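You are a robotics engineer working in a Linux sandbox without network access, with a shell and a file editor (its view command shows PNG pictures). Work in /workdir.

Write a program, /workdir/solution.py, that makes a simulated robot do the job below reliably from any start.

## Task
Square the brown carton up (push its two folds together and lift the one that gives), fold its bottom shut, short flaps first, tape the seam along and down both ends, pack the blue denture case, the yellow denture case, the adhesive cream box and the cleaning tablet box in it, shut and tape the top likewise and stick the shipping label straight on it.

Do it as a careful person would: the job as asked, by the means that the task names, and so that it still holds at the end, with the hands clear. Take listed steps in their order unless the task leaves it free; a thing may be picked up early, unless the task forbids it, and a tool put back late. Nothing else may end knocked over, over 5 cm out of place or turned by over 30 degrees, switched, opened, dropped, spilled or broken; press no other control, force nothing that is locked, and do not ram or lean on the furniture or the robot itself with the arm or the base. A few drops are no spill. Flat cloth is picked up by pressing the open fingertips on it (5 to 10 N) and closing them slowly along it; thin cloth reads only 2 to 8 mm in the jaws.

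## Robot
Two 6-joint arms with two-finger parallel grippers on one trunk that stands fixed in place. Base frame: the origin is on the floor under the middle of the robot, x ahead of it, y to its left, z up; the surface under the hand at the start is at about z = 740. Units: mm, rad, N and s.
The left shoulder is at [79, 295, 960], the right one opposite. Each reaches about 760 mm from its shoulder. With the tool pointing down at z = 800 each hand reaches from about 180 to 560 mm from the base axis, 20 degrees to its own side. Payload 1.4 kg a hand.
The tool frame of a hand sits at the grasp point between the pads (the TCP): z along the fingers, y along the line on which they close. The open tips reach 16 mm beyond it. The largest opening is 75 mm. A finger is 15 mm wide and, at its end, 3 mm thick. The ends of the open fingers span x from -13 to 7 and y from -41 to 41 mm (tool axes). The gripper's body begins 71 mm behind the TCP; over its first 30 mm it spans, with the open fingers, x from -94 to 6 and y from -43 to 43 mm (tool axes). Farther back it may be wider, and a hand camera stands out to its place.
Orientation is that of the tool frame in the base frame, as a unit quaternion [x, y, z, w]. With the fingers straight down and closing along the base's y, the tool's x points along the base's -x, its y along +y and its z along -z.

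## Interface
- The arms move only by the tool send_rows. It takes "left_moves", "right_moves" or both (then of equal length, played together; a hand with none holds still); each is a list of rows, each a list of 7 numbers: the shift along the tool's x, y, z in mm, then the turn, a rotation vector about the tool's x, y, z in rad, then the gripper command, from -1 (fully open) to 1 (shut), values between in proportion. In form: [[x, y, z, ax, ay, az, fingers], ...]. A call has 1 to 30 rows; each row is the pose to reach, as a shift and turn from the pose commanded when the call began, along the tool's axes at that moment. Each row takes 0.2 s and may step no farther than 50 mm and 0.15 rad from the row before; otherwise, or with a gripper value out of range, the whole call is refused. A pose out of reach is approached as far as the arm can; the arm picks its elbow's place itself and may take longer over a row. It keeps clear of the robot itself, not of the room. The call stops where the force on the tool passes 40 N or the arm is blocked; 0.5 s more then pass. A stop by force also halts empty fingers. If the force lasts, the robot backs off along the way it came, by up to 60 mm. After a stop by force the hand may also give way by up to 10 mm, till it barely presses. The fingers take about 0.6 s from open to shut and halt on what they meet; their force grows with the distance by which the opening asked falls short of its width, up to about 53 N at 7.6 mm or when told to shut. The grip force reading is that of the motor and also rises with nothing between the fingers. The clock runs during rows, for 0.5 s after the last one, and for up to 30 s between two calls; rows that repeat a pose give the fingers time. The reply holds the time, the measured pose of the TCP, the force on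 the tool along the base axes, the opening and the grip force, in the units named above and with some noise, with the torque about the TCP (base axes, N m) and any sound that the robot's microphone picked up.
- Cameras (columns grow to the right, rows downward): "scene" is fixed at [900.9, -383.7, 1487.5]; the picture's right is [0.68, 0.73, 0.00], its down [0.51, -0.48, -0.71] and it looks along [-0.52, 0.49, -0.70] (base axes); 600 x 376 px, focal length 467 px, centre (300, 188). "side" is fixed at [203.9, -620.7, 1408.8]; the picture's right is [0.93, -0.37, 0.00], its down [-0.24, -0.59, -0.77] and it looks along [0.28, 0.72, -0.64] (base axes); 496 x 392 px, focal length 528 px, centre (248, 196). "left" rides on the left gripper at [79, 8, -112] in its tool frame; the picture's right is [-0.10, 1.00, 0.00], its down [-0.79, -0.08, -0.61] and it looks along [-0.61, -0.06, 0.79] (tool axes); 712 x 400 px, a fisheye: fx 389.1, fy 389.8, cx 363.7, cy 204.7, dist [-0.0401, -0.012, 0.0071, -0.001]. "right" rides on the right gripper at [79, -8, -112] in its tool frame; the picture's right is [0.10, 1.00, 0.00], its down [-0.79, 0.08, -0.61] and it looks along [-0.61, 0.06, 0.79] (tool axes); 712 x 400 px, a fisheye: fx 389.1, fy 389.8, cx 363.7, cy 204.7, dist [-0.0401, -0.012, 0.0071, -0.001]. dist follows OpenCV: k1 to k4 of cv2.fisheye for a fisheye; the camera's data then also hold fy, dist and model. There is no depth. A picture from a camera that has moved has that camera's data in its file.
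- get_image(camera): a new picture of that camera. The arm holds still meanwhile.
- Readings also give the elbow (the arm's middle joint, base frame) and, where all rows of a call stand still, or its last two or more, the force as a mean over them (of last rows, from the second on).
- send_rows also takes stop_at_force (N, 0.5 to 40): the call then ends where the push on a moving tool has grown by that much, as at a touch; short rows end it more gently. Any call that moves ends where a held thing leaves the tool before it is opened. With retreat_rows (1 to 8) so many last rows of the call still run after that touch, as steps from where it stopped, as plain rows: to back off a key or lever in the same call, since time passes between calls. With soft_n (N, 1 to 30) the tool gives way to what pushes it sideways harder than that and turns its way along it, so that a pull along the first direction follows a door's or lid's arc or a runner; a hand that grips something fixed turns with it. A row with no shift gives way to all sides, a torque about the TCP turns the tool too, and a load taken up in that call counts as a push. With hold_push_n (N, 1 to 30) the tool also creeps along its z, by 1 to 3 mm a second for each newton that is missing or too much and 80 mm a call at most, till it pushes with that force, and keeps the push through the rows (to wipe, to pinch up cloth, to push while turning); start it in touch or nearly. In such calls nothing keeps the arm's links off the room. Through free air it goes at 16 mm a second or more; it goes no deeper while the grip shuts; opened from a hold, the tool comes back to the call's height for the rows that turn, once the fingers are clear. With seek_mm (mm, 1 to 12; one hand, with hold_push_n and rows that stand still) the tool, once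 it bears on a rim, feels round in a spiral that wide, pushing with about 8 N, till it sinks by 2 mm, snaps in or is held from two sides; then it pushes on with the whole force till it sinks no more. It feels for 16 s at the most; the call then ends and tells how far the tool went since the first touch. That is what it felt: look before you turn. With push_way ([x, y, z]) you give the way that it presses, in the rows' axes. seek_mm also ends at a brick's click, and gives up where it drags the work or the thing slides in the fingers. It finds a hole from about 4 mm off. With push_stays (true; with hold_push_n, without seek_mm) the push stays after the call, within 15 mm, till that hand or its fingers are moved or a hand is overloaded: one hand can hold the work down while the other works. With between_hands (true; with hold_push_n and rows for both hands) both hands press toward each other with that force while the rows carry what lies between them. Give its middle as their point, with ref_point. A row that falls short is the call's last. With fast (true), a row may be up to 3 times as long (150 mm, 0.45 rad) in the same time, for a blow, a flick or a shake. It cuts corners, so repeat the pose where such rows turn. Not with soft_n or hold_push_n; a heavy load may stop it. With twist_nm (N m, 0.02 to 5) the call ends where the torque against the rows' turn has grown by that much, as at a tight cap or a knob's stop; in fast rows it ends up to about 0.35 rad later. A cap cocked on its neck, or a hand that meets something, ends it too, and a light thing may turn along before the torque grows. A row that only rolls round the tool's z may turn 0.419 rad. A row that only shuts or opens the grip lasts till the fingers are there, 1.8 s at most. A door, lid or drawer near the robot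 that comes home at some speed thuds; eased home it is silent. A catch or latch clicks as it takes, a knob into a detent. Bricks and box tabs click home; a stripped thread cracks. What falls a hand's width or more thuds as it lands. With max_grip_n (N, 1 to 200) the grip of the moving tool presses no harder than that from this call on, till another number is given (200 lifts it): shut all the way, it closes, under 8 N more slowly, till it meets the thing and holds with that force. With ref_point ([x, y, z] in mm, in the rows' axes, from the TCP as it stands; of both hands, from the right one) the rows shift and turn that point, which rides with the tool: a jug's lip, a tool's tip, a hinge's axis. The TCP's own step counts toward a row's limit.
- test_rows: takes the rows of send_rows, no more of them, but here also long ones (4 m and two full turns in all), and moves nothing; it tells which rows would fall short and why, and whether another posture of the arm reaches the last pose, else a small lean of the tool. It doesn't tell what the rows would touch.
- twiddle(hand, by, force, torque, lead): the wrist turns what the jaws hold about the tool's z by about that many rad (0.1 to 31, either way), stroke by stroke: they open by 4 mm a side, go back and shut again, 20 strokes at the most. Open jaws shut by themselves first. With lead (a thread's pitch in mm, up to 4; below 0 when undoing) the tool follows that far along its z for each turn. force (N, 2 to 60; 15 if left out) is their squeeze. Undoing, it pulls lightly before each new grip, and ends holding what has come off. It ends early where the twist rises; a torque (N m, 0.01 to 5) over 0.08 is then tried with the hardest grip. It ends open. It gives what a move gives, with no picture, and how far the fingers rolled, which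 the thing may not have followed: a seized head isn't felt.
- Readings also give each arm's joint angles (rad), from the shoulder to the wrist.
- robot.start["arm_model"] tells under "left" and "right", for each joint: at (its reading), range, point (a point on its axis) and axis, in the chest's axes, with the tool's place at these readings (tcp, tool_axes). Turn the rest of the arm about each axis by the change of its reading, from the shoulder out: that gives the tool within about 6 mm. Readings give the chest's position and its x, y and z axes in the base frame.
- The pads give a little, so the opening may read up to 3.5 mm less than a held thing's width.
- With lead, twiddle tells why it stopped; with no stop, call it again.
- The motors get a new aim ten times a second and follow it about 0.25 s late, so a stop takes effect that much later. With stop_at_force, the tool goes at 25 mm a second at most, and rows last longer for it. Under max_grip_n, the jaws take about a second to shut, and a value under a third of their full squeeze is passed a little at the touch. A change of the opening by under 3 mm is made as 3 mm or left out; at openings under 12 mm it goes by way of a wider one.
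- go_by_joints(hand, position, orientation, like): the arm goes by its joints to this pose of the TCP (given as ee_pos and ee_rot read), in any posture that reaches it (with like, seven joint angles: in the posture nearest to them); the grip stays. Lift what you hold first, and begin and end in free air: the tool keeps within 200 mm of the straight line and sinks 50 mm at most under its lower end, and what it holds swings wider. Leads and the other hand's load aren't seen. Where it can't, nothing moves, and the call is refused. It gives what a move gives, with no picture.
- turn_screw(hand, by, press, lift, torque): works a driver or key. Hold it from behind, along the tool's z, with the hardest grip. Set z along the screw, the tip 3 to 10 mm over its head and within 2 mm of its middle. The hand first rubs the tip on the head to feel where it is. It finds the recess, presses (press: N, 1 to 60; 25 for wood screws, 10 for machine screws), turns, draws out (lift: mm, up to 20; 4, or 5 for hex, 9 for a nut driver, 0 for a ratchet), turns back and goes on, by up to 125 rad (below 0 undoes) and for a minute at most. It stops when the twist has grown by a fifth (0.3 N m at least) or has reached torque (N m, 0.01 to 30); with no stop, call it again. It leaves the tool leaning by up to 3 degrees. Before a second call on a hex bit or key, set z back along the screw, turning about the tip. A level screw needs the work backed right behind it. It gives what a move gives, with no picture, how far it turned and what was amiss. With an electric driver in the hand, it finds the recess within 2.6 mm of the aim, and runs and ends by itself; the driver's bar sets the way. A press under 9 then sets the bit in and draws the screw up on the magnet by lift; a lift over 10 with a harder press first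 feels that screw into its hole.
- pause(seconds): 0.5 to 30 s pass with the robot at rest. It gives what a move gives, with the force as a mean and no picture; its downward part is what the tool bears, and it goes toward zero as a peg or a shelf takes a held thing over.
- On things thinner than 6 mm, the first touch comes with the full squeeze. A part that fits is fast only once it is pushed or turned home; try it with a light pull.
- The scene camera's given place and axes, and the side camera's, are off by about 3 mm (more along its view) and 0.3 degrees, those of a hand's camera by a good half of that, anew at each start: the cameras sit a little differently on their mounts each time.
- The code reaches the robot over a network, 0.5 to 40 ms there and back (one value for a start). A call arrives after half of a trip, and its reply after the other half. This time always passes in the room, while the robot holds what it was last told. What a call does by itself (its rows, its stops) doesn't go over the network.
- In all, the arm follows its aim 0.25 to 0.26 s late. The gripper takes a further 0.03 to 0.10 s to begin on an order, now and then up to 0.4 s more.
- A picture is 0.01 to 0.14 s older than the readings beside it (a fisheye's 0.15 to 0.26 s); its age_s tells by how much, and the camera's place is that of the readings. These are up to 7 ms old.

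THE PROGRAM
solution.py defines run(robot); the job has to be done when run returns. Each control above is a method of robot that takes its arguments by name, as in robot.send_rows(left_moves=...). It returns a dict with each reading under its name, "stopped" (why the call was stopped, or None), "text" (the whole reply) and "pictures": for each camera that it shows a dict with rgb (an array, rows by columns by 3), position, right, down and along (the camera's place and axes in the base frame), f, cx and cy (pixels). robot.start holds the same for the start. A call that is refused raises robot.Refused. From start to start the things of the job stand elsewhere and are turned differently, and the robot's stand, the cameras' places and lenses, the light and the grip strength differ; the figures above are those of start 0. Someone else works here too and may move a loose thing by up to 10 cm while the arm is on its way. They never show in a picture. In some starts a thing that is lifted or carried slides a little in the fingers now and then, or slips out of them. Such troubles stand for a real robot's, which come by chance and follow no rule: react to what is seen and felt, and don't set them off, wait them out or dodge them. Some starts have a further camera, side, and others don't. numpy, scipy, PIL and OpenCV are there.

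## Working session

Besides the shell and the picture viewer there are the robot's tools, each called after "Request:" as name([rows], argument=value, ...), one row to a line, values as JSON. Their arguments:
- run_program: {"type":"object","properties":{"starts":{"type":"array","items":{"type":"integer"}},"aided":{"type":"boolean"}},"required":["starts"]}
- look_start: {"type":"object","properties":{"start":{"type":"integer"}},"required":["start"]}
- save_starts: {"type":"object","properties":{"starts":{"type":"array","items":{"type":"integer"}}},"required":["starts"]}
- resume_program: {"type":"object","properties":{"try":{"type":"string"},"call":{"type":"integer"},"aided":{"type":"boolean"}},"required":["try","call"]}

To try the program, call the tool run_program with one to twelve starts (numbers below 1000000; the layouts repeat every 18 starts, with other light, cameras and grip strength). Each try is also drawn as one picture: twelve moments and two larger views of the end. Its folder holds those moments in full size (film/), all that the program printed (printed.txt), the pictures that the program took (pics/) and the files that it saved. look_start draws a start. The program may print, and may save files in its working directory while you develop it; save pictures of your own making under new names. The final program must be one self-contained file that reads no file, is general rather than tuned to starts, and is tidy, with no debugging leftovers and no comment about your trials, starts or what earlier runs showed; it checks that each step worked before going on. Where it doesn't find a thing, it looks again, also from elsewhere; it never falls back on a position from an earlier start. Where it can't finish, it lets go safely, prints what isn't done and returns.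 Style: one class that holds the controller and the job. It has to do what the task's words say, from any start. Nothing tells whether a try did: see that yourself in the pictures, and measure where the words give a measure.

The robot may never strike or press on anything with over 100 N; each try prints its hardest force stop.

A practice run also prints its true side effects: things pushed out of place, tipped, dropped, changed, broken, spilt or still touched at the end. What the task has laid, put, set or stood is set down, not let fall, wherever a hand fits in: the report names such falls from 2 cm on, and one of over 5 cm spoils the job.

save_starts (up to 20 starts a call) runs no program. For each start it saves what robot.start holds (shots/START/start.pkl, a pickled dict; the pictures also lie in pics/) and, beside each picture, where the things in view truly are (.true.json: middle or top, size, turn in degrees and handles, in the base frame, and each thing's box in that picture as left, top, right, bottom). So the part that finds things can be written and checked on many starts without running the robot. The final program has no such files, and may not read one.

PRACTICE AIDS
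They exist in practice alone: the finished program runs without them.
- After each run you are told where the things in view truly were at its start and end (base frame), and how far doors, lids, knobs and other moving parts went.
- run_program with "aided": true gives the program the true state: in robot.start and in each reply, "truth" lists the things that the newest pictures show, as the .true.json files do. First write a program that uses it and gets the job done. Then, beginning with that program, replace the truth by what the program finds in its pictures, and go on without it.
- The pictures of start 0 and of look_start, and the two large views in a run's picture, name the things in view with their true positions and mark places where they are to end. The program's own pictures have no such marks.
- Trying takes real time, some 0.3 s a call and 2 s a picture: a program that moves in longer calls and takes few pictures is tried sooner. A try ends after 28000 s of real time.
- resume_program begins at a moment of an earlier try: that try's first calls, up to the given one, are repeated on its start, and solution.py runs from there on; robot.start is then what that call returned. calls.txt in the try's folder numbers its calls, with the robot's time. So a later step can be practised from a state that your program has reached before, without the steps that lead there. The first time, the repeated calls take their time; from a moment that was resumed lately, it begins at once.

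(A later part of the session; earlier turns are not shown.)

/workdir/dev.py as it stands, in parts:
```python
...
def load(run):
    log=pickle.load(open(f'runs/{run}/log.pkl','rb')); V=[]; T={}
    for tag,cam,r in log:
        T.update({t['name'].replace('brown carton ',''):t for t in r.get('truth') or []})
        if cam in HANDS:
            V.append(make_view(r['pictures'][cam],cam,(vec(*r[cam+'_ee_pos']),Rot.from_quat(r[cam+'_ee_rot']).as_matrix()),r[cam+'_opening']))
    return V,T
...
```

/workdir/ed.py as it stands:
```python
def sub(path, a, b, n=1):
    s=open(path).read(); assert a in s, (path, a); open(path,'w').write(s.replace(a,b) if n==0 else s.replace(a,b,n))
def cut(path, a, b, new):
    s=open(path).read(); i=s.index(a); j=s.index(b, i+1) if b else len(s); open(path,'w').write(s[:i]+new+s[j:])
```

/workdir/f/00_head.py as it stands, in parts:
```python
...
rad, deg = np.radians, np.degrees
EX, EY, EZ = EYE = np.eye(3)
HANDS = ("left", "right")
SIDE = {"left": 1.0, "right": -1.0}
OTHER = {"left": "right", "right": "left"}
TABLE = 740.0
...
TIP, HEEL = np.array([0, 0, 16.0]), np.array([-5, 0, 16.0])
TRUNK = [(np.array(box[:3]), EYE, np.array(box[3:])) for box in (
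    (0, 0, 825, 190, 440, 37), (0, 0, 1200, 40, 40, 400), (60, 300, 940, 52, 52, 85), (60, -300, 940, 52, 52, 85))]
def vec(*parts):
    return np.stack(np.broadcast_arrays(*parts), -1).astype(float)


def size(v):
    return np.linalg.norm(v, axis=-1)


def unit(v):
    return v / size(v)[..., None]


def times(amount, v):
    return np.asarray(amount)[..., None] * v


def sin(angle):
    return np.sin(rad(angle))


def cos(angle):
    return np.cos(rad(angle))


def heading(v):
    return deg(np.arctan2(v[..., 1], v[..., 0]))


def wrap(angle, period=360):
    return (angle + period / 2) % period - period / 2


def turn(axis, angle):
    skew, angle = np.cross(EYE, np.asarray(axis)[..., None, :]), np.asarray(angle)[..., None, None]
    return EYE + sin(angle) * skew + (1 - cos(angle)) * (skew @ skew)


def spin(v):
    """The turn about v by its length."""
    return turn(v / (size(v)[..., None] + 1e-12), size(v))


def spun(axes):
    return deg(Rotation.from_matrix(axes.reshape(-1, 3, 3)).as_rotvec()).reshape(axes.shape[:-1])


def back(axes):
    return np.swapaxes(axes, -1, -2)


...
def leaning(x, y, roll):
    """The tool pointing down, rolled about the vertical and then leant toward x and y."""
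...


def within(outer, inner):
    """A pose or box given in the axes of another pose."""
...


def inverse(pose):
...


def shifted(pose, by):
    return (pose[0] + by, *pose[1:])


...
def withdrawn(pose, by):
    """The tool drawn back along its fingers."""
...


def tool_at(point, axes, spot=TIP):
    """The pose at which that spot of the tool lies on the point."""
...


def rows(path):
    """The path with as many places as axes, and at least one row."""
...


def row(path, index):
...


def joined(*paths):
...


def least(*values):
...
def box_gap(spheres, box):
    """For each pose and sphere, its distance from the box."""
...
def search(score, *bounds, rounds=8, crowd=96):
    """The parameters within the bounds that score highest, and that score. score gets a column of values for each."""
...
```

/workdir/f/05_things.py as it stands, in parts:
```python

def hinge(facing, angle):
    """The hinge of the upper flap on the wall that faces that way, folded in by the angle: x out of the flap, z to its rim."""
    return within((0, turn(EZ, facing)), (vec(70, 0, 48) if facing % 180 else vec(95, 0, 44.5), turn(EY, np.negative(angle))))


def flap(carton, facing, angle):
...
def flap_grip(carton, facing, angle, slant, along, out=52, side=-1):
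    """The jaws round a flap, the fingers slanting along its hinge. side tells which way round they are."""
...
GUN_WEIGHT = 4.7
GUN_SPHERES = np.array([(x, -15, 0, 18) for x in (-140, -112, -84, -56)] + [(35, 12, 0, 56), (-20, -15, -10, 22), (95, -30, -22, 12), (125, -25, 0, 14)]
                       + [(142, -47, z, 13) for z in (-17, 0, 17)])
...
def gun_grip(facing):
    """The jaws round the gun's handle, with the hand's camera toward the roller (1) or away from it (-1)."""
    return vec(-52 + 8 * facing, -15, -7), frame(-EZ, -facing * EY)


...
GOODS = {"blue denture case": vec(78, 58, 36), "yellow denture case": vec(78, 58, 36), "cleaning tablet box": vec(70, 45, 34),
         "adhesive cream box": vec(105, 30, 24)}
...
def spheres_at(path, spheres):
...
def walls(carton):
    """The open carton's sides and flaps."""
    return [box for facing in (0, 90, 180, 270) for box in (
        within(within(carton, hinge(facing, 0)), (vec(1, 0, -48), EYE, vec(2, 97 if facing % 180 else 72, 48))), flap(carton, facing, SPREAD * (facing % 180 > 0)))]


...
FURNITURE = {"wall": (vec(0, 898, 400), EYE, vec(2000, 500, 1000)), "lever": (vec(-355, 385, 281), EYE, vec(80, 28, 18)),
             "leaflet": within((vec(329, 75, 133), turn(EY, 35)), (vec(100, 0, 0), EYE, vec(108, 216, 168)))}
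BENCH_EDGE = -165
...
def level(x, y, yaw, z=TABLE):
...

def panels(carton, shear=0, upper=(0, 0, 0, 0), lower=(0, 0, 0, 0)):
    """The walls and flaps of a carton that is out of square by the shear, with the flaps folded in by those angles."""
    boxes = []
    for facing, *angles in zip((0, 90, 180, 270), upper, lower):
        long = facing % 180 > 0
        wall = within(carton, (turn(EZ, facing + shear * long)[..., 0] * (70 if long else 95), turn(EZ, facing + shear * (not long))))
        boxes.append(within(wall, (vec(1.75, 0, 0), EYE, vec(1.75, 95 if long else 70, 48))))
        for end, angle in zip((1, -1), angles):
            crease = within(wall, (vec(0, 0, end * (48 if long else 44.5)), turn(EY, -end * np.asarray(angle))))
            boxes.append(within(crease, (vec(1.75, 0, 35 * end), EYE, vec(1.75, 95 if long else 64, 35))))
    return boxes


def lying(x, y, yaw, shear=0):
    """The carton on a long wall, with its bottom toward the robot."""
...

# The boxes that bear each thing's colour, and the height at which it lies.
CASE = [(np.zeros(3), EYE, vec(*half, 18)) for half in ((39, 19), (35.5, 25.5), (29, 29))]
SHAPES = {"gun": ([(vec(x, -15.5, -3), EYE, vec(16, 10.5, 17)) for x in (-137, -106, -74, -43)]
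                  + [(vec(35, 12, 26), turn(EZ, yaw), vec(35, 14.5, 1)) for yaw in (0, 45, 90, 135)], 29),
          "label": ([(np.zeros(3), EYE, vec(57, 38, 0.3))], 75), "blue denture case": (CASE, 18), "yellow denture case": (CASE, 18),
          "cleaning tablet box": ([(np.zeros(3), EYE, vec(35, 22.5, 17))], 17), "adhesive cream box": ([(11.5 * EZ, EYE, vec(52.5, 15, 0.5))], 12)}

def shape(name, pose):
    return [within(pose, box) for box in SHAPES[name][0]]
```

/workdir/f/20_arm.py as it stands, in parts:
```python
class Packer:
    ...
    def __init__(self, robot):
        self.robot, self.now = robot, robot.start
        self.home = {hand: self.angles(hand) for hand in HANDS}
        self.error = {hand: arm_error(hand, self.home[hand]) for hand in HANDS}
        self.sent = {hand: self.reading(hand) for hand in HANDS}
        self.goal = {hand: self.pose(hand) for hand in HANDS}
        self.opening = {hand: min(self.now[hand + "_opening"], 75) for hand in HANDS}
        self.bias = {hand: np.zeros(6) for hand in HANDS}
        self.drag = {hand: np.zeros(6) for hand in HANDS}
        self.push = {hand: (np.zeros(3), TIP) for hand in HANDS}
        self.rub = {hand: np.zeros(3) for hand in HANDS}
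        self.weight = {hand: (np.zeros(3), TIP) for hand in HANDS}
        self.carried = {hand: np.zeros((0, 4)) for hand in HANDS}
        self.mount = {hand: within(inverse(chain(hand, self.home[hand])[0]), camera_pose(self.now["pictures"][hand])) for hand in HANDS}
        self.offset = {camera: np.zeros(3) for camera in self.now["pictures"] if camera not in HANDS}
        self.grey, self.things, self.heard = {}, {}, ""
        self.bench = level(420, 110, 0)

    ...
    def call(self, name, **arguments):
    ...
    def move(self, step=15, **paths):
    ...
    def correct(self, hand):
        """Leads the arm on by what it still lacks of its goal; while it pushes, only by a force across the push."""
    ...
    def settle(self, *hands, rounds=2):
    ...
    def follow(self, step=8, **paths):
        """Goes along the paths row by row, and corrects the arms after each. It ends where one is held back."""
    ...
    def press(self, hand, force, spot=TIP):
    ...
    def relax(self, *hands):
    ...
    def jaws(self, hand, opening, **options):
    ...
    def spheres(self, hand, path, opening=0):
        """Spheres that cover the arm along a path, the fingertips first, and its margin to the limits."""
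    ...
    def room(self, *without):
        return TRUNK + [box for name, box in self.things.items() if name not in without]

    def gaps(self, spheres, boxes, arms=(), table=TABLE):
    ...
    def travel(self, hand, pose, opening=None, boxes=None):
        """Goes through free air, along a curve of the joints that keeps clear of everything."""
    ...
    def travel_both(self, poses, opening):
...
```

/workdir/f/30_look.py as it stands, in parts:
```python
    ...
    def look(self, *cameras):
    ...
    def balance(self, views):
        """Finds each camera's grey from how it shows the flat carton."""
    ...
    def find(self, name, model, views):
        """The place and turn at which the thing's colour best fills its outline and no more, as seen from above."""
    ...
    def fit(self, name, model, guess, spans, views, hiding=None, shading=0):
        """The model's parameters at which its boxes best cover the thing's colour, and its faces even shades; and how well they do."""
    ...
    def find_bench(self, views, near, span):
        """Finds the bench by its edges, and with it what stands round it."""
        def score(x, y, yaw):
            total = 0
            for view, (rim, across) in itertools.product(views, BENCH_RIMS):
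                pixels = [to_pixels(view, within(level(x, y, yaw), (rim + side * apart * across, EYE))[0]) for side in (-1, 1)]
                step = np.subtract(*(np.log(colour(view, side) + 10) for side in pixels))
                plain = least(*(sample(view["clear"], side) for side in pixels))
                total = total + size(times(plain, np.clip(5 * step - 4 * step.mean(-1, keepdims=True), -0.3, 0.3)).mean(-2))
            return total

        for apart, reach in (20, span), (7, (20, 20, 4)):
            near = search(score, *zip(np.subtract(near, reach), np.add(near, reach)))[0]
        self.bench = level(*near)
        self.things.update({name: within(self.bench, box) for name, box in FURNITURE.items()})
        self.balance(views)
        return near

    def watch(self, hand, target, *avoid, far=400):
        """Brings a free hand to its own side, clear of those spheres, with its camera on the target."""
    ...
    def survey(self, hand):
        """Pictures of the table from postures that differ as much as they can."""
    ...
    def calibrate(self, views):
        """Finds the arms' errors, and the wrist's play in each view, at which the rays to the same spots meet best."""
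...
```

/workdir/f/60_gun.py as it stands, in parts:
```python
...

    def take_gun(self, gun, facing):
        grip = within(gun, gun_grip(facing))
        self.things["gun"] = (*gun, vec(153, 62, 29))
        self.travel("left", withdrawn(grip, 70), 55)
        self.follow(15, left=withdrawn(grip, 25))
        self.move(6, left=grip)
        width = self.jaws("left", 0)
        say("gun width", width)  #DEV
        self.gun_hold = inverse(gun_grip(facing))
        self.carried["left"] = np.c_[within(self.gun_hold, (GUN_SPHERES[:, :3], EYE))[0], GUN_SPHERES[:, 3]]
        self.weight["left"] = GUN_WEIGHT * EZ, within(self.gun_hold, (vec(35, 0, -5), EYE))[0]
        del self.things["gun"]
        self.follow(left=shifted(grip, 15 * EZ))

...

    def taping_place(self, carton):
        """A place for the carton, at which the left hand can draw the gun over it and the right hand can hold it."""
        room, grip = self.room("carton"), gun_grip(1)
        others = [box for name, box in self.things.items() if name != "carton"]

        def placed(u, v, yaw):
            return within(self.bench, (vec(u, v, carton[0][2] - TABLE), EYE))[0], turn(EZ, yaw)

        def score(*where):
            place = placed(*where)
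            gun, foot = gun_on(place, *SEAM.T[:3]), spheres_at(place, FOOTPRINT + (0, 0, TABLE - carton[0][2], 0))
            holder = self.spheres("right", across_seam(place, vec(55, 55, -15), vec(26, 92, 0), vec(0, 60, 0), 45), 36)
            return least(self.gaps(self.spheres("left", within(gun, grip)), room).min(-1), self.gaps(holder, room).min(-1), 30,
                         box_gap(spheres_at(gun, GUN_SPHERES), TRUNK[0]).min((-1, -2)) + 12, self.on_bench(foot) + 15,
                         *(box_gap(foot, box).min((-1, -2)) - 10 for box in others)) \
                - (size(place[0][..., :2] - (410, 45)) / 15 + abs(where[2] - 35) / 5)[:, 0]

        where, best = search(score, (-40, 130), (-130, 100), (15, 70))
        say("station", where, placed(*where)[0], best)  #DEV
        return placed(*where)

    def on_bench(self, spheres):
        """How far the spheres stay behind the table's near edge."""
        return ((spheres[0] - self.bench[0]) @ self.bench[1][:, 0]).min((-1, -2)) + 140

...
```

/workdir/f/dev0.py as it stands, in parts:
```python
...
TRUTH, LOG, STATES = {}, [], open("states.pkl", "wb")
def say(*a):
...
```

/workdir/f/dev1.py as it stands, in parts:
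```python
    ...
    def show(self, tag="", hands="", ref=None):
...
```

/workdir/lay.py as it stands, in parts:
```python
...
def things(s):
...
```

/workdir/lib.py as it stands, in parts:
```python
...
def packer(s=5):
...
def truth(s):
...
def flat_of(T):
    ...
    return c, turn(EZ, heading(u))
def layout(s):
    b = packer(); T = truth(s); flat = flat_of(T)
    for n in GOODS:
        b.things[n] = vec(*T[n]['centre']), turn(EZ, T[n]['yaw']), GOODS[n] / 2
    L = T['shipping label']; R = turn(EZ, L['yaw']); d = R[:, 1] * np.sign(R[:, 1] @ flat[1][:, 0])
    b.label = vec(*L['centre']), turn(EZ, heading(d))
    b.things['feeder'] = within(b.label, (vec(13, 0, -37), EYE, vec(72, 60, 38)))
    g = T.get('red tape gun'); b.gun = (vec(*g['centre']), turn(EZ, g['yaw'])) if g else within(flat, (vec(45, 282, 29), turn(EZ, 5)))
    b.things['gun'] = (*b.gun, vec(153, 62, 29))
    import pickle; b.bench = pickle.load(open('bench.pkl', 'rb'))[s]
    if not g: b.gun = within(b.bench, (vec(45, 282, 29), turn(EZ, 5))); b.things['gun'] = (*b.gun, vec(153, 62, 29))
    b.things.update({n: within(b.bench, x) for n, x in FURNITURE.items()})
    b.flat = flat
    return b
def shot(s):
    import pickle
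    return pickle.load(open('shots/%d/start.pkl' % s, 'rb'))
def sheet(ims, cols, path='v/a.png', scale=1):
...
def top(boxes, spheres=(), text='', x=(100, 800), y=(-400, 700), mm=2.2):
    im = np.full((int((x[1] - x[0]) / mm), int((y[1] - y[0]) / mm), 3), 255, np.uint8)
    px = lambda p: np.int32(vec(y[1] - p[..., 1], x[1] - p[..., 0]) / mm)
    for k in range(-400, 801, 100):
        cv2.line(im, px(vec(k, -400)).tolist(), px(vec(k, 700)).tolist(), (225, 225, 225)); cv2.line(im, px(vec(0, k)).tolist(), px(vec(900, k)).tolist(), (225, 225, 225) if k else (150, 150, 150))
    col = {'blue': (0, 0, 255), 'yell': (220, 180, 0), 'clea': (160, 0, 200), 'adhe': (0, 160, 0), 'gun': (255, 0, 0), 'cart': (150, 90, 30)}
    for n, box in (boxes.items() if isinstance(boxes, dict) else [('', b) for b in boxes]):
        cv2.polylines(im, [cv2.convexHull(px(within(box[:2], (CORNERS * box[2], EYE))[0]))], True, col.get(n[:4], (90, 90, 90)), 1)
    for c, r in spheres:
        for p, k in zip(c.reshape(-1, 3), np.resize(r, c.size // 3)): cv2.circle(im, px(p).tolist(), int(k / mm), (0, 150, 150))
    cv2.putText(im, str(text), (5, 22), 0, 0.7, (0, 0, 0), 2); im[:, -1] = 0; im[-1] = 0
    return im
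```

View /workdir/v/a.png

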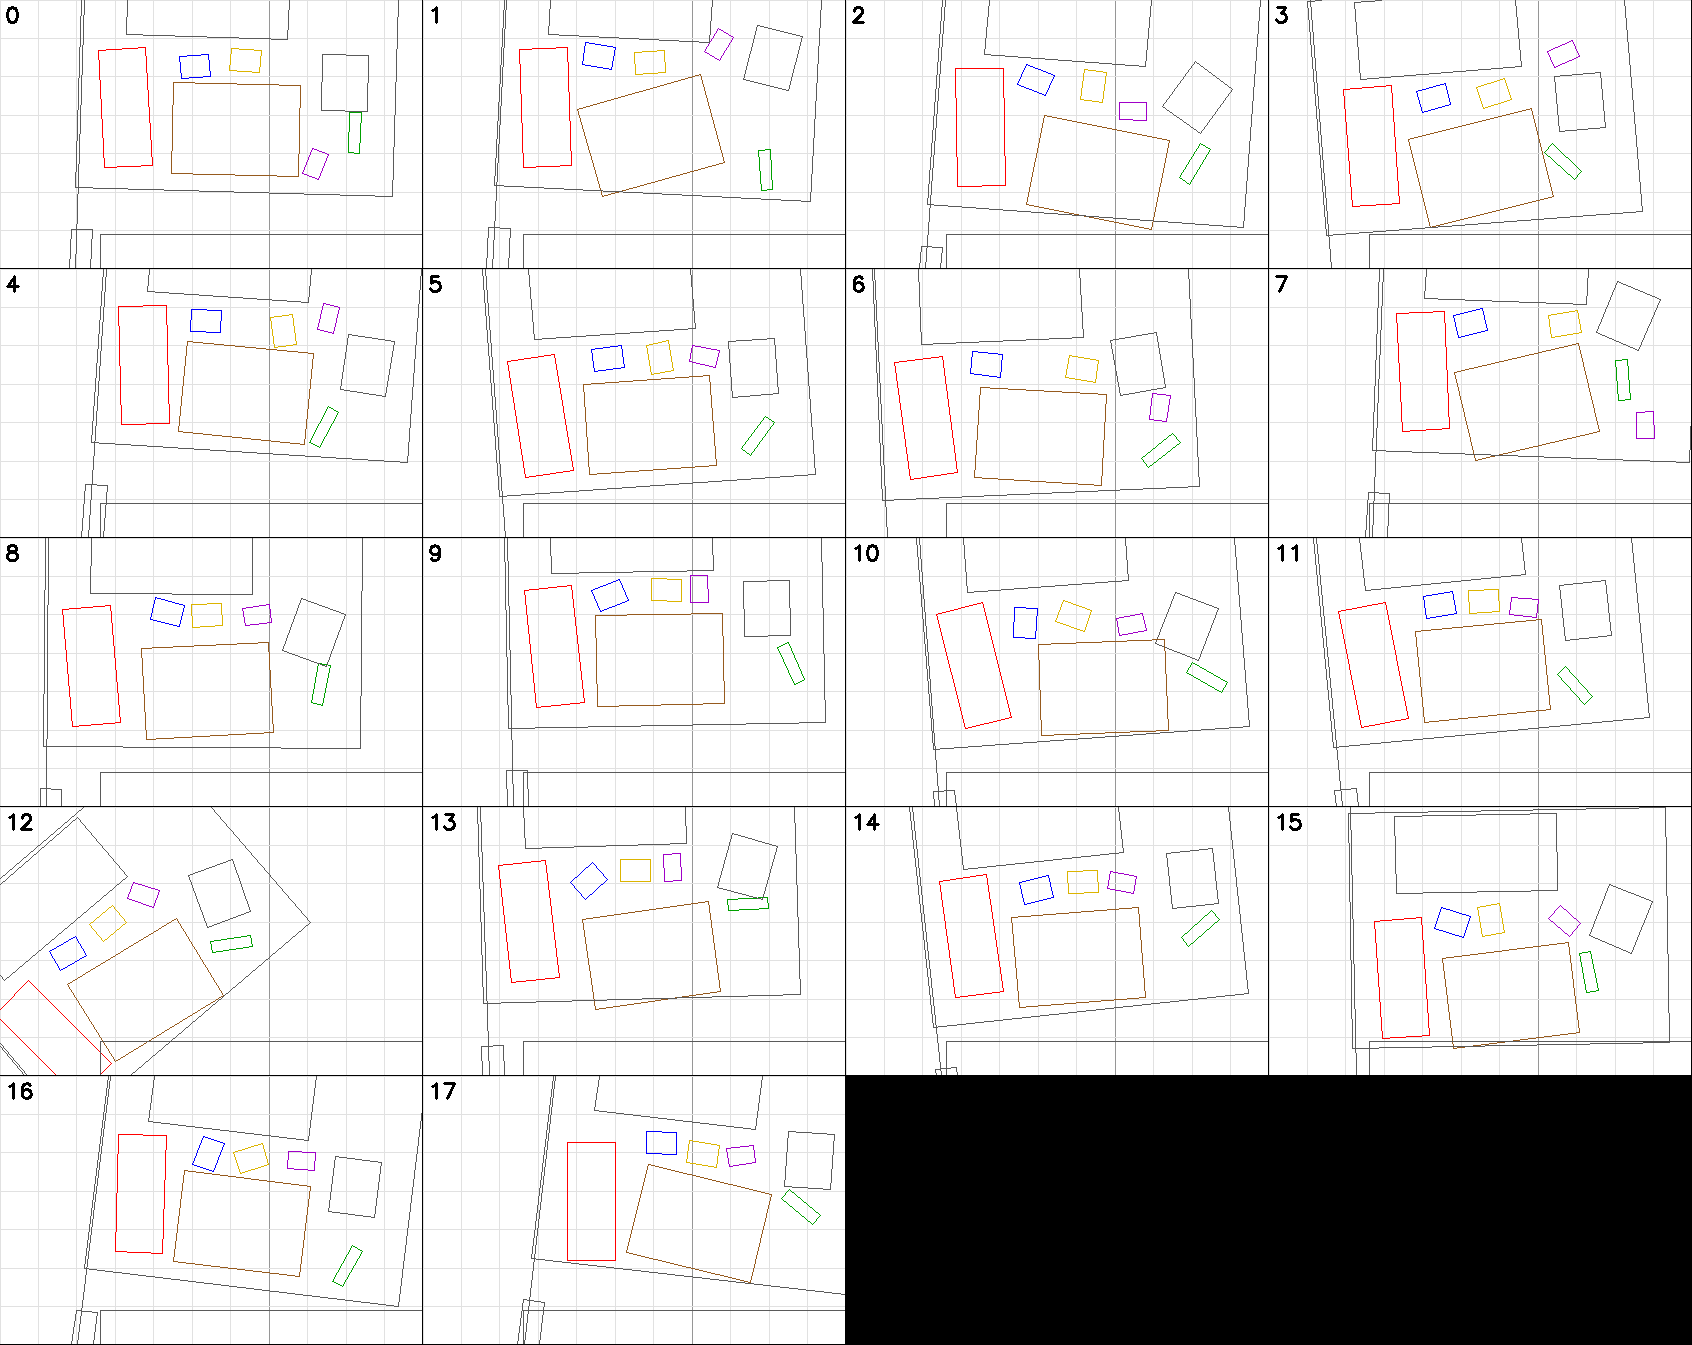

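```bash
cd /workdir && cat ed.py && python3 - <<'EOF'
from ed import *
sub('f/05_things.py', '''[(vec(x, -15.5, -3), EYE, vec(16, 10.5, 17)) for x in (-137, -106, -74, -43)]
                  + [(vec(35, 12, 26), turn(EZ, yaw), vec(35, 14.5, 1)) for yaw in (0, 45, 90, 135)], 29)''',
 '''[(vec(x, -16.5, 0), EYE, vec(16.2, 10.3, 15.5)) for x in (-137, -104.5, -72, -39.5)]
                  + [(vec(35, 9.5, 25), turn(EZ, yaw), vec(34, 14, 1)) for yaw in (0, 45, 90, 135)], 29)''')
sub('f/05_things.py', '''

def shape(name, pose):''', '''# The boxes that the arms keep clear of. The label's first is its feeder.
HULLS = {"gun": [(vec(-87, -16, 0), EYE, vec(67, 12, 18)), (vec(35, 10, 0), EYE, vec(53, 53, 29)), (vec(115, -35, 0), EYE, vec(40, 25, 29))],
         "label": [(vec(26, 0, -37), EYE, vec(59, 60, 38)), *SHAPES["label"][0]], **{name: [(np.zeros(3), EYE, whole / 2)] for name, whole in GOODS.items()}}


def shape(name, pose):''')
sub('f/05_things.py', 'vec(-52 + 8 * facing, -15, -7)', 'vec(-52 + 8 * facing, -16.5, -7)')
sub('f/20_arm.py', '''        return TRUNK + [box for name, box in self.things.items() if name not in without]
''', '''        return TRUNK + [box for name, boxes in self.things.items() if name not in without for box in boxes]

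    def put(self, name, pose):
        self.at[name], self.things[name] = pose, [within(pose, box) for box in HULLS[name]]

    def put_carton(self, pose, upper=None):
        """Notes where the carton is, and how the flaps at the end that its z points to stand."""
        self.upper = self.upper if upper is None else vec(*upper)
        below = 48 + 70 * cos(self.lower.min())
        self.at["carton"] = pose
        self.things["carton"] = [within(pose, (vec(0, 0, 24 - below / 2), EYE, vec(97, 72, 24 + below / 2))), *map(flap, [pose] * 4, FACINGS, self.upper)]
''')
sub('f/20_arm.py', '''        self.grey, self.things, self.heard = {}, {}, ""
''', '''        self.grey, self.at, self.things, self.heard = {}, {}, {}, ""
        self.upper, self.lower, self.shear = np.zeros(4), np.zeros(4), 0
''')
sub('f/05_things.py', 'zip((0, 90, 180, 270), upper, lower)', 'zip(FACINGS, upper, lower)')
sub('f/05_things.py', 'for facing in (0, 90, 180, 270) for box', 'for facing in FACINGS for box')
sub('f/05_things.py', '''

def hinge(''', '''

FACINGS = (0, 90, 180, 270)


def hinge(''')
sub('f/30_look.py', '{name: within(self.bench, box) for name', '{name: [within(self.bench, box)] for name')
EOF
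cat > f/35_find.py <<'EOF'

    def get_bearings(self):
        """Looks the table over, learns from the pictures how the arms are off, and finds everything."""
        views = [self.view(camera) for camera in (*HANDS, "scene")]
        self.balance(views)
        x, y, yaw = self.find("carton", flat_panels, views)
        flat = self.fit("carton", flat_panels, (x, y, wrap(yaw, 180)), (25, 25, 8), views)[0]
        bench = self.find_bench(views, flat + (24, 14, -5), (35, 40, 20))
        self.things["clutter"], views = [within(self.bench, (vec(100, 0, 0), EYE, vec(260, 420, 80)))], []
        for hand in HANDS:
            self.watch(OTHER[hand], self.bench[0] - 230 * SIDE[hand] * self.bench[1][:, 1])
            views += self.survey(hand)
        self.calibrate(views)
        self.balance(views)
        *flat, up = self.fit("carton", flat_panels, (*flat, 0), (35, 35, 8, 15), views)[0]
        for hand in HANDS:
            self.error[hand][8] -= up - 1.2
            self.goal[hand] = self.pose(hand)
        for view in views:
            view["pose"] = shifted(view["pose"], (1.2 - up) * EZ)
        self.watch("right", self.bench[0] - 230 * self.bench[1][:, 1])
        del self.things["clutter"]
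        fixed = self.look(*self.offset)
        self.balance(fixed)
        for view in fixed:
            seen, quality = self.fit("carton", flat_panels, flat, (20, 20, 0), [view])
            self.offset[view["camera"]] = (flat - seen) * (quality > 0.6)
            say("offset", view["camera"], flat - seen, "%.2f" % quality)  #DEV
        self.find_bench(views[::2], bench, (35, 40, 12))
        for name in ("label", "gun", *GOODS):
            self.spot(name, views)
        self.put_flat(level(*flat))

    def put_flat(self, flat):
        self.at["carton"], self.things["carton"] = flat, [(*flat, vec(118, 165, 13))]

    def best_fit(self, name, model, known, spans, views):
        """The fit near the known parameters or, where that is poor, wherever the thing shows best."""
        best, quality = self.fit(name, model, known, spans, views)
        if quality < 0.7:
            guess = *self.find(name, lambda *place: model(*place, *known[3:]), views), *known[3:]
            best, quality = max((best, quality), self.fit(name, model, guess, spans, views), key=lambda found: found[1])
        return best, quality

    def spot(self, name, views):
        """Notes where a loose thing lies; tells how well it is seen."""
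        def pose(x, y, yaw):
            return level(x, y, yaw, TABLE + SHAPES[name][1])

        (x, y, yaw), quality = self.best_fit(name, lambda *place: shape(name, pose(*place)), placing(self.at.get(name, self.bench)), (15, 15, 20), views)
        ahead = heading(self.bench[1][:, 0])
        if quality > 0.5 or name not in self.at:
            self.put(name, pose(x, y, ahead + wrap(yaw - ahead, 360 if name == "gun" else 180)))
        self.judge(name, quality)  #DEV
        return quality

    def spot_flat(self, views):
        (x, y, yaw), quality = self.best_fit("carton", flat_panels, placing(self.at["carton"]), (20, 20, 6), views)
        if quality > 0.5:
            self.put_flat(level(x, y, wrap(yaw, 180)))
        self.judge("flat", quality)  #DEV
        return quality

    def spot_carton(self, views):
        """Notes the carton's place, its shear and its upper flaps; tells how well it is seen."""
        place, axes = self.at["carton"]

        def pose(x, y, yaw):
            return vec(x, y, place[2]), turn(EZ, wrap(yaw, 180)) @ axes

        def model(x, y, yaw, shear, *upper):
            return panels(pose(x, y, yaw), shear, upper, self.lower)

        found, quality = self.best_fit("carton", model, (*place[:2], 0, 0, *self.upper), (25, 25, 12, 15, 25, 25, 25, 25), views)
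        if quality > 0.5:
            self.shear = found[3]
            self.put_carton(pose(*found[:3]), found[4:])
        self.judge("carton", quality)  #DEV
        return quality

    def watch_both(self, target, far=400):
        for hand in sorted(HANDS, key=lambda hand: SIDE[hand] * (self.goal[hand][0] - target)[1]):
            self.watch(hand, target, far=far)
EOF
python3 - <<'EOF'
from ed import *
sub('/workdir/f/05_things.py', '''

def panels(''', '''

def placing(pose):
    return vec(*pose[0][:2], heading(pose[1][:, 0]))


def between(first, last, share):
    return first[0] + times(share, last[0] - first[0]), spin(times(share, spun(last[1] @ back(first[1])))) @ first[1]


def outline(path, half, count=5):
    """Points along the edges of a box that goes along the path."""
    points = np.array([point for point in itertools.product(np.linspace(-1, 1, count), repeat=3) if sorted(np.abs(point))[1] == 1])
    return spheres_at(rows(path), np.c_[points * half, np.zeros(len(points))])


def clearance(spheres, boxes):
    return least(*(box_gap(spheres, box).min((-1, -2)) for box in boxes))


def panels(''')
EOF
cat > f/40_square.py <<'EOF'

    # Squaring

    def plan_squaring(self):
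        """Where the fingertips take the two folds, how the hands lean, and to where the flat carton is slid first."""
        flat, room = self.at["carton"], self.room("carton")

        def score(along, ahead, yaw, *leans):
            place, gaps = within(flat, level(ahead, 0, yaw, 0)), []
            for hand, lean in zip(HANDS, (leans[:2], leans[2:])):
                path = joined(at_fold(flat, hand, along, lean, out=10), at_fold(place, hand, along, lean, vec(2, 60, 138), vec(0, SLIDE, SLIDE)))
                gaps.append(self.gaps(self.spheres(hand, path, FOLD_JAWS[hand]), room, table=TABLE - 30).min(-1))
            tube = outline(within(place, (vec(0, vec(70, 70 - SLIDE), 74), EYE)), vec(118, 97, 74))
            return least(*gaps, 12) + least(clearance(tube, TRUNK[:1]), 8) + least(clearance(outline(shifted(place, 20 * EZ), vec(118, 165, 0), 9), room), 0) / 2 \
                - (abs(along) / 8 + abs(ahead) / 4 + abs(yaw) / 2 + abs(vec(*leans) - (10, -30, 20, 20)) @ (0.2, 0.6, 0.2, 0.6))[:, 0]

        (along, ahead, yaw, *leans), best = search(score, (-38, 38), (0, 60), (-20, 20), (3, 35), (-34, -22), (3, 40), (14, 24), rounds=12)
        say("squaring", vec(along, ahead, yaw, *leans), best)  #DEV
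        return along, within(flat, level(ahead, 0, yaw, 0)), dict(zip(HANDS, (leans[:2], leans[2:])))

    def square(self, higher):
        """Pushes the folds together, lifts the right one, and takes it well past square, as the card springs back."""
        for _ in range(3):
            flat, (along, place, leans) = self.at["carton"], self.plan_squaring()
            self.travel_both({hand: at_fold(flat, hand, along, leans[hand], out=10, up=50) for hand in HANDS}, 0)
            self.spot_flat(self.look())
            if size(placing(flat) - placing(self.at["carton"])) < 10:
                break
        raised = dict.fromkeys(HANDS, 0)

        def hands(where, *state, up=0, only=HANDS, **out):
            return {hand: at_fold(where, hand, along, leans[hand], *state, up=up + raised[hand], **out) for hand in only}

        def squeeze(where, angle, force):
            self.press("left", where[1] @ vec(0, -0.95 * force, -2), FOLD_SPOT["left"])
            self.press("right", where[1] @ vec(0, force, -force * np.tan(rad(angle / 3))), FOLD_SPOT["right"])
            sent = self.move(10, **hands(where, angle))
            self.correct("right")
            gap = size(np.subtract(*(self.point(hand, FOLD_SPOT[hand]) for hand in HANDS)))
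            self.show("%d %d N gap %.1f" % (angle, force, gap), "lr", where)  #DEV
            return gap if sent else np.inf

        touching = {hand: tool_at(within(flat, (vec(along, 177 * SIDE[hand], 0), EYE))[0], pose[1], vec(7, 3 * SIDE[hand], 16)) for hand, pose in hands(flat).items()}
        self.follow(25, **{hand: shifted(pose, 12 * EZ) for hand, pose in touching.items()})
        for hand in HANDS:
            self.press(hand, -4 * EZ)
        self.move(3, **touching)
        raised = {hand: self.pose(hand)[0][2] - touching[hand][0][2] + higher[hand] for hand in HANDS}
        say("raised", *raised.values())  #DEV
        self.relax("right")
        self.move(right=shifted(touching["right"], 20 * EZ))
        self.opening["right"] = FOLD_JAWS["right"]
        self.move(5, **hands(flat, out=10, up=10, only=["right"]))
        self.press("left", -2 * EZ)
        self.follow(4, **hands(flat, out=vec(10, 4, -3)))
        squeeze(flat, 2, 8)
        width = squeeze(place, 2, 10)
        for angle, force in (14, 10), (18, 16), (23, 20), (26, 23), (28, 26), (28, 29), (28, 32):
            gap = squeeze(place, angle, force)
            if not -6 < gap - width < 20:
                break
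        if gap > width - 6:
            squeeze(place, 2, 8)
            self.relax(*HANDS)
            self.move(**hands(place, out=10, up=vec(0, 50)))
            return
        for angle, share in (32, 0.65), (40, 0.45), (50, 0.3), (60, 0.15):
            squeeze(place, angle, share * force)
        self.relax(*HANDS)
        raised["left"] += 4
        raised["right"] -= 5
        self.move(10, **hands(place, 60, vec(0, SLIDE)))
        self.press("right", place[1][:, 1] * 2, FOLD_SPOT["right"])
        self.follow(25, **hands(place, vec(75, 90, 100), SLIDE))
        self.show("upright", "lr", place)  #DEV
        self.press("right", place[1] @ vec(0, 2, -6), FOLD_SPOT["right"])
        self.settle("right", rounds=1)
        self.move(**hands(place, 100, SLIDE, out=vec(20, 70), up=vec(50, 200), only=["left"]))
        self.show("pressed", "r", place)  #DEV
        self.press("right", place[1] @ vec(0, 2, -4), FOLD_SPOT["right"])
        self.move(10, **hands(place, vec(110, 120, 130, 138), SLIDE, up=3, only=["right"]))
        self.call("pause", seconds=15)
        self.show("over", "r", place)  #DEV
        self.relax("right")
        self.move(10, **hands(place, vec(135, 120, 105, 90, 85), SLIDE, up=vec(10, 10, 10, 10, 60), only=["right"]))
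        self.put_carton(lying(*placing(within(place, (vec(0, 70 - SLIDE, 0), EYE)))))
        self.show("free")  #DEV
        return True

    def plan_hoisting(self):
        """The hand, and its path, that takes the lying carton by its uppermost bottom flap and stands it on its other end."""
        carton, room, plans = self.at["carton"], self.room("carton"), []
        tilt, drawn, lift = np.array([(0, 0, 0), (15, 0, 0), (30, 0.1, 6), (44, 0.55, 15), (57, 1, 15), (68, 1, 6), (79, 1, 3), (90, 1, 1)]).T
        edge = vec(0, -73.5, -118)

        def paths(side, bend, slant, along, last, ahead):
            pivot = within(carton, (edge + times(drawn * (191.5 - ahead), EZ), EYE))[0] + times(lift, EZ)
            tube = tool_at(pivot, carton[1] @ turn(EX, -tilt), edge)
            grips = flap_grip(tube, 90, tilt - np.clip(tilt + 0.65 * bend - 4, bend, last), slant, along, 48, side)
            entering = flap_grip(carton, 90, self.upper[1], slant, along, 45)[0], grips[1][..., :1, :, :]
            return tube, joined(withdrawn(entering, vec(60, 0)), grips, withdrawn(row(grips, [-1]), 70))

        for hand, side in itertools.product(HANDS, (-1, 1)):
            def score(bend, slant, along, last, ahead):
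                tube, path = paths(side, bend, slant, along, last, ahead)
                entering, sides = self.spheres(hand, row(path, [0, 1]), 75), [flap(carton, facing, 0) for facing in (0, 180)]
                return least(self.gaps(self.spheres(hand, path, 20), room).min(-1), clearance(entering, room + sides) + 8, 30,
                             clearance(outline(row(tube, slice(2, None)), vec(97, 72, 118)), room) + 18, self.on_bench(outline(row(tube, [-1]), vec(97, 72, 118), 2)) + 15) \
                    - (bend / 3 + abs(slant) / 10 + abs(along) / 6 + abs(last - 86 - 0.65 * bend) / 4 + abs(ahead) / 15)[:, 0]

            way, best = search(score, (15, 52), (-55, 55), (-40, 40), (85, 115), (-40, 60), crowd=48)
            plans.append((best, hand, *paths(side, *way)))
            say("hoist", hand, side, way, best) if best > -20 else 0  #DEV
        return max(plans, key=lambda plan: plan[0])[1:]

    def hoist(self):
        hand, tube, path = self.plan_hoisting()
        self.watch(OTHER[hand], tube[0][-1], self.spheres(hand, path, 75))
        self.travel(hand, row(path, 0), 75)
        self.look()  #DEV
        self.follow(20, **{hand: row(path, 1)})
        self.show("in", hand[0])  #DEV
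        self.opening[hand] = 0
        self.move(6, **{hand: row(path, [2, 2, 2])})
        for k in range(3, 10):
            self.show("hoist", hand[0])  #DEV
            self.move(12, **{hand: row(path, k)})
            self.correct(hand)
        self.show("hoist", hand[0])  #DEV
        self.relax(hand)
        self.jaws(hand, 36)
        self.move(**{hand: row(path, -1)})
        self.put_carton(within(row(tube, -1), (np.zeros(3), turn(EZ, 180))), (0, 0, 0, -10))
        self.show("stands")  #DEV
EOF
python3 - <<'EOF'
from ed import *
cut('/workdir/f/60_gun.py', '    def take_gun', '    def taping_place', '''    def take_gun(self, facing):
        for _ in range(3):
            gun = self.at["gun"]
            self.travel("left", withdrawn(within(gun, gun_grip(facing)), 70), 55)
            self.spot("gun", self.look("left", *self.offset))
            if size(placing(gun) - placing(self.at["gun"])) < 15:
                break
        grip = within(self.at["gun"], gun_grip(facing))
        self.follow(15, left=withdrawn(grip, vec(60, 30)))
        self.move(5, left=grip)
        self.show("at gun", "l", self.at["gun"])  #DEV
        width = self.jaws("left", 0)
        say("gun width", width)  #DEV
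        self.gun_hold = inverse(gun_grip(facing))
        self.carried["left"] = np.c_[within(self.gun_hold, (GUN_SPHERES[:, :3], EYE))[0], GUN_SPHERES[:, 3]]
        self.weight["left"] = GUN_WEIGHT * EZ, within(self.gun_hold, (vec(18, 0, 0), EYE))[0]
        del self.things["gun"]
        self.follow(left=shifted(grip, 15 * EZ))

    def holding_gun(self, gun):
        return within(gun, inverse(self.gun_hold))

    def lay_gun(self, gun):
        grip = self.holding_gun(gun)
        self.follow(left=shifted(grip, 4 * EZ))
        self.weight["left"], self.carried["left"] = (np.zeros(3), TIP), np.zeros((0, 4))
        self.relax("left")
        self.move(5, left=grip)
        self.jaws("left", 55)
        self.move(left=withdrawn(grip, 70))
        self.put("gun", gun)

    def shift_gun(self, gun):
        """Carries the gun there just above the table."""
        self.take_gun(-1)
        self.move(12, left=shifted(self.holding_gun(between(self.at["gun"], gun, np.linspace(0.2, 1, 5))), 15 * EZ))
        self.lay_gun(gun)

    def gun_rest(self):
        """A place out of the way, at which the left hand can take the gun either way round."""
        room, first = self.room("gun"), self.at["gun"]

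        def score(*where):
            gun = within(self.bench, level(*where, SHAPES["gun"][1]))
            grips = joined(*(withdrawn(within(gun, gun_grip(facing)), vec(0, 70)) for facing in (1, -1)))
            swept = spheres_at(shifted(between(first, gun, vec(0.4, 0.7)), 15 * EZ), GUN_SPHERES)
            laid = spheres_at(gun, GUN_SPHERES)
            return least(self.gaps(self.spheres("left", grips, 55), room, table=TABLE - 20).min(-1), clearance(swept, room) + 6, clearance(laid, room),
                         self.on_bench(spheres_at(gun, GUN_SPHERES[3:])), 15) + ((laid[0] - self.bench[0]) @ self.bench[1][:, 1]).min((-1, -2)) / 10

        where, best = search(score, (-110, 80), (150, 340), (-90, -10))
        say("gun rest", where, best)  #DEV
        return within(self.bench, level(*where, SHAPES["gun"][1]))

''')
sub('/workdir/f/60_gun.py', ".min((-1, -2)) + 140", ".min((-1, -2)) - BENCH_EDGE")
EOF
cat >> f/dev1.py <<'EOF'

    def judge(self, name, quality):
        T, out = TRUTH, []
        try:
            if name == "flat":
                f = T["front bottom flap"]; v = unit(vec(*f["axis"]) * (1, 1, 0)); u = np.cross(v, EZ); c = vec(*f["pivot"]) + 48 * u - 70 * v
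                out = [placing(self.at["carton"]) - vec(*c[:2], heading(u))]
            elif name == "carton":
                out = carton_error(T, self.at["carton"], self.shear, self.upper)
            else:
                t = T[{"label": "shipping label", "gun": "red tape gun"}.get(name, name)]
                e = placing(self.at[name]) - vec(*t["centre"][:2], t["yaw"]); e[2] = wrap(e[2], 90); out = [e]
        except (KeyError, ValueError) as e:
            pass
        say("  seen", self.calls if hasattr(self, "calls") else 0, name[:6], "q%d" % (100 * quality), *out)
EOF
cat >> f/dev0.py <<'EOF'


def true_frame(T):
    """Full pose from the truth: z toward the bottom flaps, and the shear."""
    shear = next((T[n]["now"] - 90 for n in ("left wall", "right wall") if n in T), 0)
    names = [n for w, s in (("left wall", "left"), ("brown carton", "front"), ("right wall", "right"), ("back wall", "back")) for n in (w, s + " bottom flap", s + " top flap")]
    ang = lambda k: [T[n]["now"] if n in T else 0 for n in names[k::3]]
    boxes = panels((np.zeros(3), EYE), shear, ang(1), ang(2))
    A, B = (np.array(v, float) for v in zip(*[(box[0], T[n]["centre"]) for n, box in zip(names, boxes) if n in T]))
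    R = Rotation.align_vectors(B - B.mean(0), A - A.mean(0))[0].as_matrix()
    return (B.mean(0) - R @ A.mean(0), R), shear, vec(*ang(1)), vec(*ang(2)), size((A - A.mean(0)) @ R.T - B + B.mean(0)).max()


def carton_error(T, pose, shear, upper):
    true, s, up, low, bad = true_frame(T)
    if true[1][:, 2] @ pose[1][:, 2] < 0:
        true, s, up = (true[0], true[1] @ turn(EX, 180)), -s, low[[0, 3, 2, 1]]
    if true[1][:, 0] @ pose[1][:, 0] < 0:
        true, up = (true[0], true[1] @ turn(EZ, 180)), up[[2, 3, 0, 1]]
    return [true[0].round(), round(heading(true[1][:, 0])), "err", (pose[0] - true[0]).round(), spun(pose[1] @ true[1].T).round(), "shear", s, "%+d" % round(shear - s), "flaps", up.round(), (upper - up).round()] + ["STALE"] * int(bad > 6)
EOF
python3 - <<'EOF'
from ed import *
cut('/workdir/lib.py', 'def layout(s):', 'def shot(s)', '''def layout(s):
    import pickle
    b = packer(s); T = truth(s); flat = flat_of(T); b.bench = pickle.load(open('bench.pkl', 'rb'))[s]
    for n in GOODS: b.put(n, (vec(*T[n]['centre']), turn(EZ, T[n]['yaw'])))
    L = T['shipping label']; R = turn(EZ, L['yaw']); d = R[:, 1] * np.sign(R[:, 1] @ flat[1][:, 0])
    b.put('label', (vec(*L['centre']), turn(EZ, heading(d))))
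    g = T.get('red tape gun'); b.put('gun', (vec(*g['centre']), turn(EZ, g['yaw'])) if g else within(b.bench, (vec(45, 282, 29), turn(EZ, 5))))
    b.things.update({n: [within(b.bench, x)] for n, x in FURNITURE.items()})
    b.put_flat(flat)
    return b
''')
sub('/workdir/lib.py', "(boxes.items() if isinstance(boxes, dict)", "([(n, x) for n, xs in boxes.items() for x in xs] if isinstance(boxes, dict)")
sub('/workdir/f/05_things.py', '''

# The boxes that bear''', '''

# For squaring: the corner of each hand that lies in its fold, the jaws' opening, and how far the half open carton is slid to the right.
FOLD_SPOT = {"left": vec(7, -3, 16), "right": vec(7, -13, 16)}
FOLD_JAWS = {"left": 0, "right": 26}
SLIDE = 90


def at_fold(flat, hand, along, lean, angle=2, slide=0, out=0, up=0):
    """The hand at its fold, or that far out of it and over it, when the carton has opened by the angle."""
    if hand == "left":
        point, lean = vec(along, 165 - slide + out + 0 * angle, 3.2 + up), (lean[0], lean[1] - slide / 6)
    else:
        point = vec(along, -25 - 140 * cos(angle) - slide - out, 4.4 + 140 * sin(angle) + up)
    return within(flat, tool_at(point, turn(EX, lean[1]) @ leaning(lean[0], 0, 0), FOLD_SPOT[hand]))


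# The boxes that bear''')
EOF
./m.sh x0.py; cat > t_x.py <<'EOF'
from lib import *
import time
ims = []
for s in map(int, sys.argv[1:]):
    b = layout(s); t = time.time(); print('---', s)
    along, place, leans = b.plan_squaring()
    b.put_carton(lying(*placing(within(place, (vec(0, 70 - SLIDE, 0), EYE)))))
    b.put('gun', b.gun_rest())
    hand, tube, path = b.plan_hoisting(); b.put_carton(row(tube, -1))
    b.things['bench'] = [within(b.bench, (vec(141, -7, 0), EYE, vec(306, 412, 0))), TRUNK[0]]
    b.things['leaflet'] = [within(b.bench, (vec(335, 75, 0), EYE, vec(100, 210, 0)))]
    ims.append(top(b.things, text=s, mm=2.6))
sheet(ims, 4)
EOF
time python3 t_x.py $(seq 0 17) | sed -E 's/  +/ /g' | tr '\n' ' ' | sed 's/---/\n/g'
```

```text
def sub(path, a, b, n=1):
    s=open(path).read(); assert a in s, (path, a); open(path,'w').write(s.replace(a,b) if n==0 else s.replace(a,b,n))
def cut(path, a, b, new):
    s=open(path).read(); i=s.index(a); j=s.index(b, i+1) if b else len(s); open(path,'w').write(s[:i]+new+s[j:])

 0 squaring [ -2.8 0.3 0.1 19.8 -25.2 20. 20. ] 14.7 gun rest [-91.2 264.1 -43.6] 28.2 hoist left -1 [ 40.6 -32.7 13.2 86.6 -14. ] -3.9 hoist left 1 [ 42.3 -41.5 1.1 86.4 -27.6] 3.0 hoist right -1 [ 20.8 47.9 0.7 85. -20.6] 13.2 
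 1 squaring [ -0.3 0. -0.1 10.9 -24.9 20. 20.1] 16.4 gun rest [-96.4 265.4 -40.3] 28.8 hoist left 1 [ 24.7 -27.3 -1.6 87.9 -35. ] 12.9 hoist right -1 [ 19.9 55. -19.8 85. -40. ] -18.8 hoist right 1 [ 15. 55. -17.1 85.1 -24.2] -13.1 
 2 squaring [ 31.9 0. 0. 9.5 -30. 20. 19.9] 15.9 gun rest [-67.9 264.7 -42.2] 28.4 hoist left -1 [ 52. -42.1 16.5 94.2 8.3] -14.7 hoist left 1 [ 52. -26.1 2. 85.6 4.4] -7.5 hoist right -1 [52. 27.1 0.9 96.1 -1.7] -6.5 
 3 squaring [ 30.8 0. 0. 12.4 -28.3 25.4 19.6] 10.5 gun rest [ -3.2 266.5 -37.4] 29.3 hoist left 1 [ 51.7 -19.7 -8.6 87.5 -0.4] -0.7 hoist right -1 [ 45.3 53.1 -28.3 85. -8.9] -3.3 
 4 squaring [-17.3 0. -0. 15. -22. 19.7 20. ] 7.8 gun rest [-104. 257.8 -50.6] 25.3 hoist left -1 [ 33.6 -31.3 15.2 85.1 -39.1] -2.8 hoist left 1 [ 36.1 -55. -0.3 85. -25.1] 1.3 hoist right -1 [ 19.7 45.9 0.3 85.2 -16.7] 13.2 
 5 squaring [-25. 0. -0.2 10.7 -22.7 20. 19.9] 12.2 gun rest [-30.8 261.9 -45.5] 27.8 hoist left -1 [ 52. -54.4 20.3 103.1 1.3] -19.4 hoist left 1 [ 36.4 -26. -0.2 85.1 -7.8] 8.4 hoist right -1 [33.7 52.1 -2.4 92.6 -4.2] 8.4 
 6 squaring [ -2. 0. 0.1 21.4 -27.7 20. 20. ] 16.0 gun rest [-47.6 275.1 -23. ] 32.4 hoist left -1 [ 52. -40.4 11.9 85.9 -2.7] -12.7 hoist left 1 [ 44.7 -4.9 17.2 85. -19.2] -14.3 hoist right -1 [ 37.4 55. -11.5 110.1 -12.7] -7.3 
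 7 squaring [ -1.1 0. 0. 21. -24.3 20.4 19.9] 14.1 gun rest [-93.9 251.2 -57.4] 22.4 hoist left 1 [ 21.7 -47.6 -0.4 100.3 -24.2] 16.3 hoist right -1 [ 24.4 55. 5.3 85. -36.2] -0.8 hoist right 1 [ 22.7 34.9 -13. 85.1 -40. ] -4.6 
 8 squaring [ 0.4 0.2 0.3 13.3 -29.8 20. 19.9] 18.9 gun rest [-69.9 272.4 -27.8] 31.5 hoist left -1 [ 52. -25.6 -0. 90.3 -29.1] -10.3 hoist left 1 [ 40.6 -20.6 -2.2 85.3 -35.2] 3.0 hoist right -1 [ 32.9 47.3 -11.9 86.1 -22.5] 5.5 
 9 squaring [-29.4 0.1 0. 14.1 -23.3 20.2 19.9] 11.4 gun rest [-96.9 255.5 -51.2] 26.5 hoist left -1 [ 34.6 -36.6 13.7 85.4 -0.9] -4.4 hoist left 1 [ 38.4 -42.1 0.1 85. -27.5] 4.7 hoist right -1 [ 23.9 55. -3.2 85.4 -25.4] 10.3 
 10 squaring [ 0. 0. 0. 9.6 -30.1 20.3 20. ] 19.8 gun rest [-47. 258.5 -52. ] 23.1 hoist left 1 [ 33.2 -32.7 0. 87.2 -5.6] 10.2 hoist right -1 [ 31.5 33.8 -5.5 86.1 -16.5] 9.0 
 11 squaring [ 0.1 0. 0. 8.4 -22. 20.1 20. ] 10.0 gun rest [-77.3 264.8 -41.8] 28.5 hoist left -1 [ 48.6 -30.8 21.4 85.9 -0.3] -4.4 hoist left 1 [ 42.3 -30.2 -1.1 85. -25.9] 3.8 hoist right -1 [ 22.4 52.4 -34.2 85. -36.5] 5.3 
 12 squaring [ -9.2 8.1 -12.3 3.3 -28.7 39.4 22.3] -18.1 gun rest [ 24.1 268.3 -33.6] 30.0 
 13 squaring [ -0.5 0. 0. 10.1 -30.1 19.6 20. ] 19.8 gun rest [-83.9 264.6 -39.9] 28.7 hoist left 1 [ 32.3 -27.3 4.6 85. 2.8] 10.0 hoist right -1 [ 29.3 55. -0.2 86.4 -10. ] 9.4 
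 14 squaring [ -0.3 0.2 -0. 10.3 -23.4 19.7 20. ] 15.8 gun rest [-57. 255.9 -52.8] 24.5 hoist left -1 [ 52. -51.6 25.1 102.5 0.4] -19.4 hoist left 1 [ 31.5 -27.5 -5. 85. -5.9] 6.4 hoist right -1 [ 31.7 44.6 -0.4 88.3 -33.5] 7.9 
 15 squaring [ 15.4 7.9 -6.4 3. -24.9 20.1 20.5] -3.1 gun rest [ -7.9 242.2 -64.8] 19.1 hoist left 1 [ 35.8 -32.7 -2. 98.5 -1.9] -18.7 hoist right -1 [ 39.6 45.2 -0.3 111.3 0.2] -17.6 
 16 squaring [-16. 0. -0.1 18.3 -22. 20. 20. ] 9.0 gun rest [-96.4 264.6 -40.8] 28.6 hoist left -1 [ 48.6 -30.8 14.8 86.3 -20.3] -2.1 hoist left 1 [ 44.9 -32.8 -0.7 85. -23.7] 2.5 hoist right -1 [33.1 49.2 -1. 97.1 0.1] 11.3 
 17 squaring [-31.6 0.1 0. 10.1 -22.1 17.5 20.1] 10.7 gun rest [-85.7 246.5 -58.2] 25.1 hoist left -1 [ 29.9 -39.7 11.6 86.4 -0.1] -5.3 hoist left 1 [ 38.4 -43.5 0. 85. -28.5] 4.5 hoist right -1 [35.7 38.3 -0.2 98.3 -3.9] 11.3 
real	1m12.235s
user	1m10.666s
sys	0m1.547s
```

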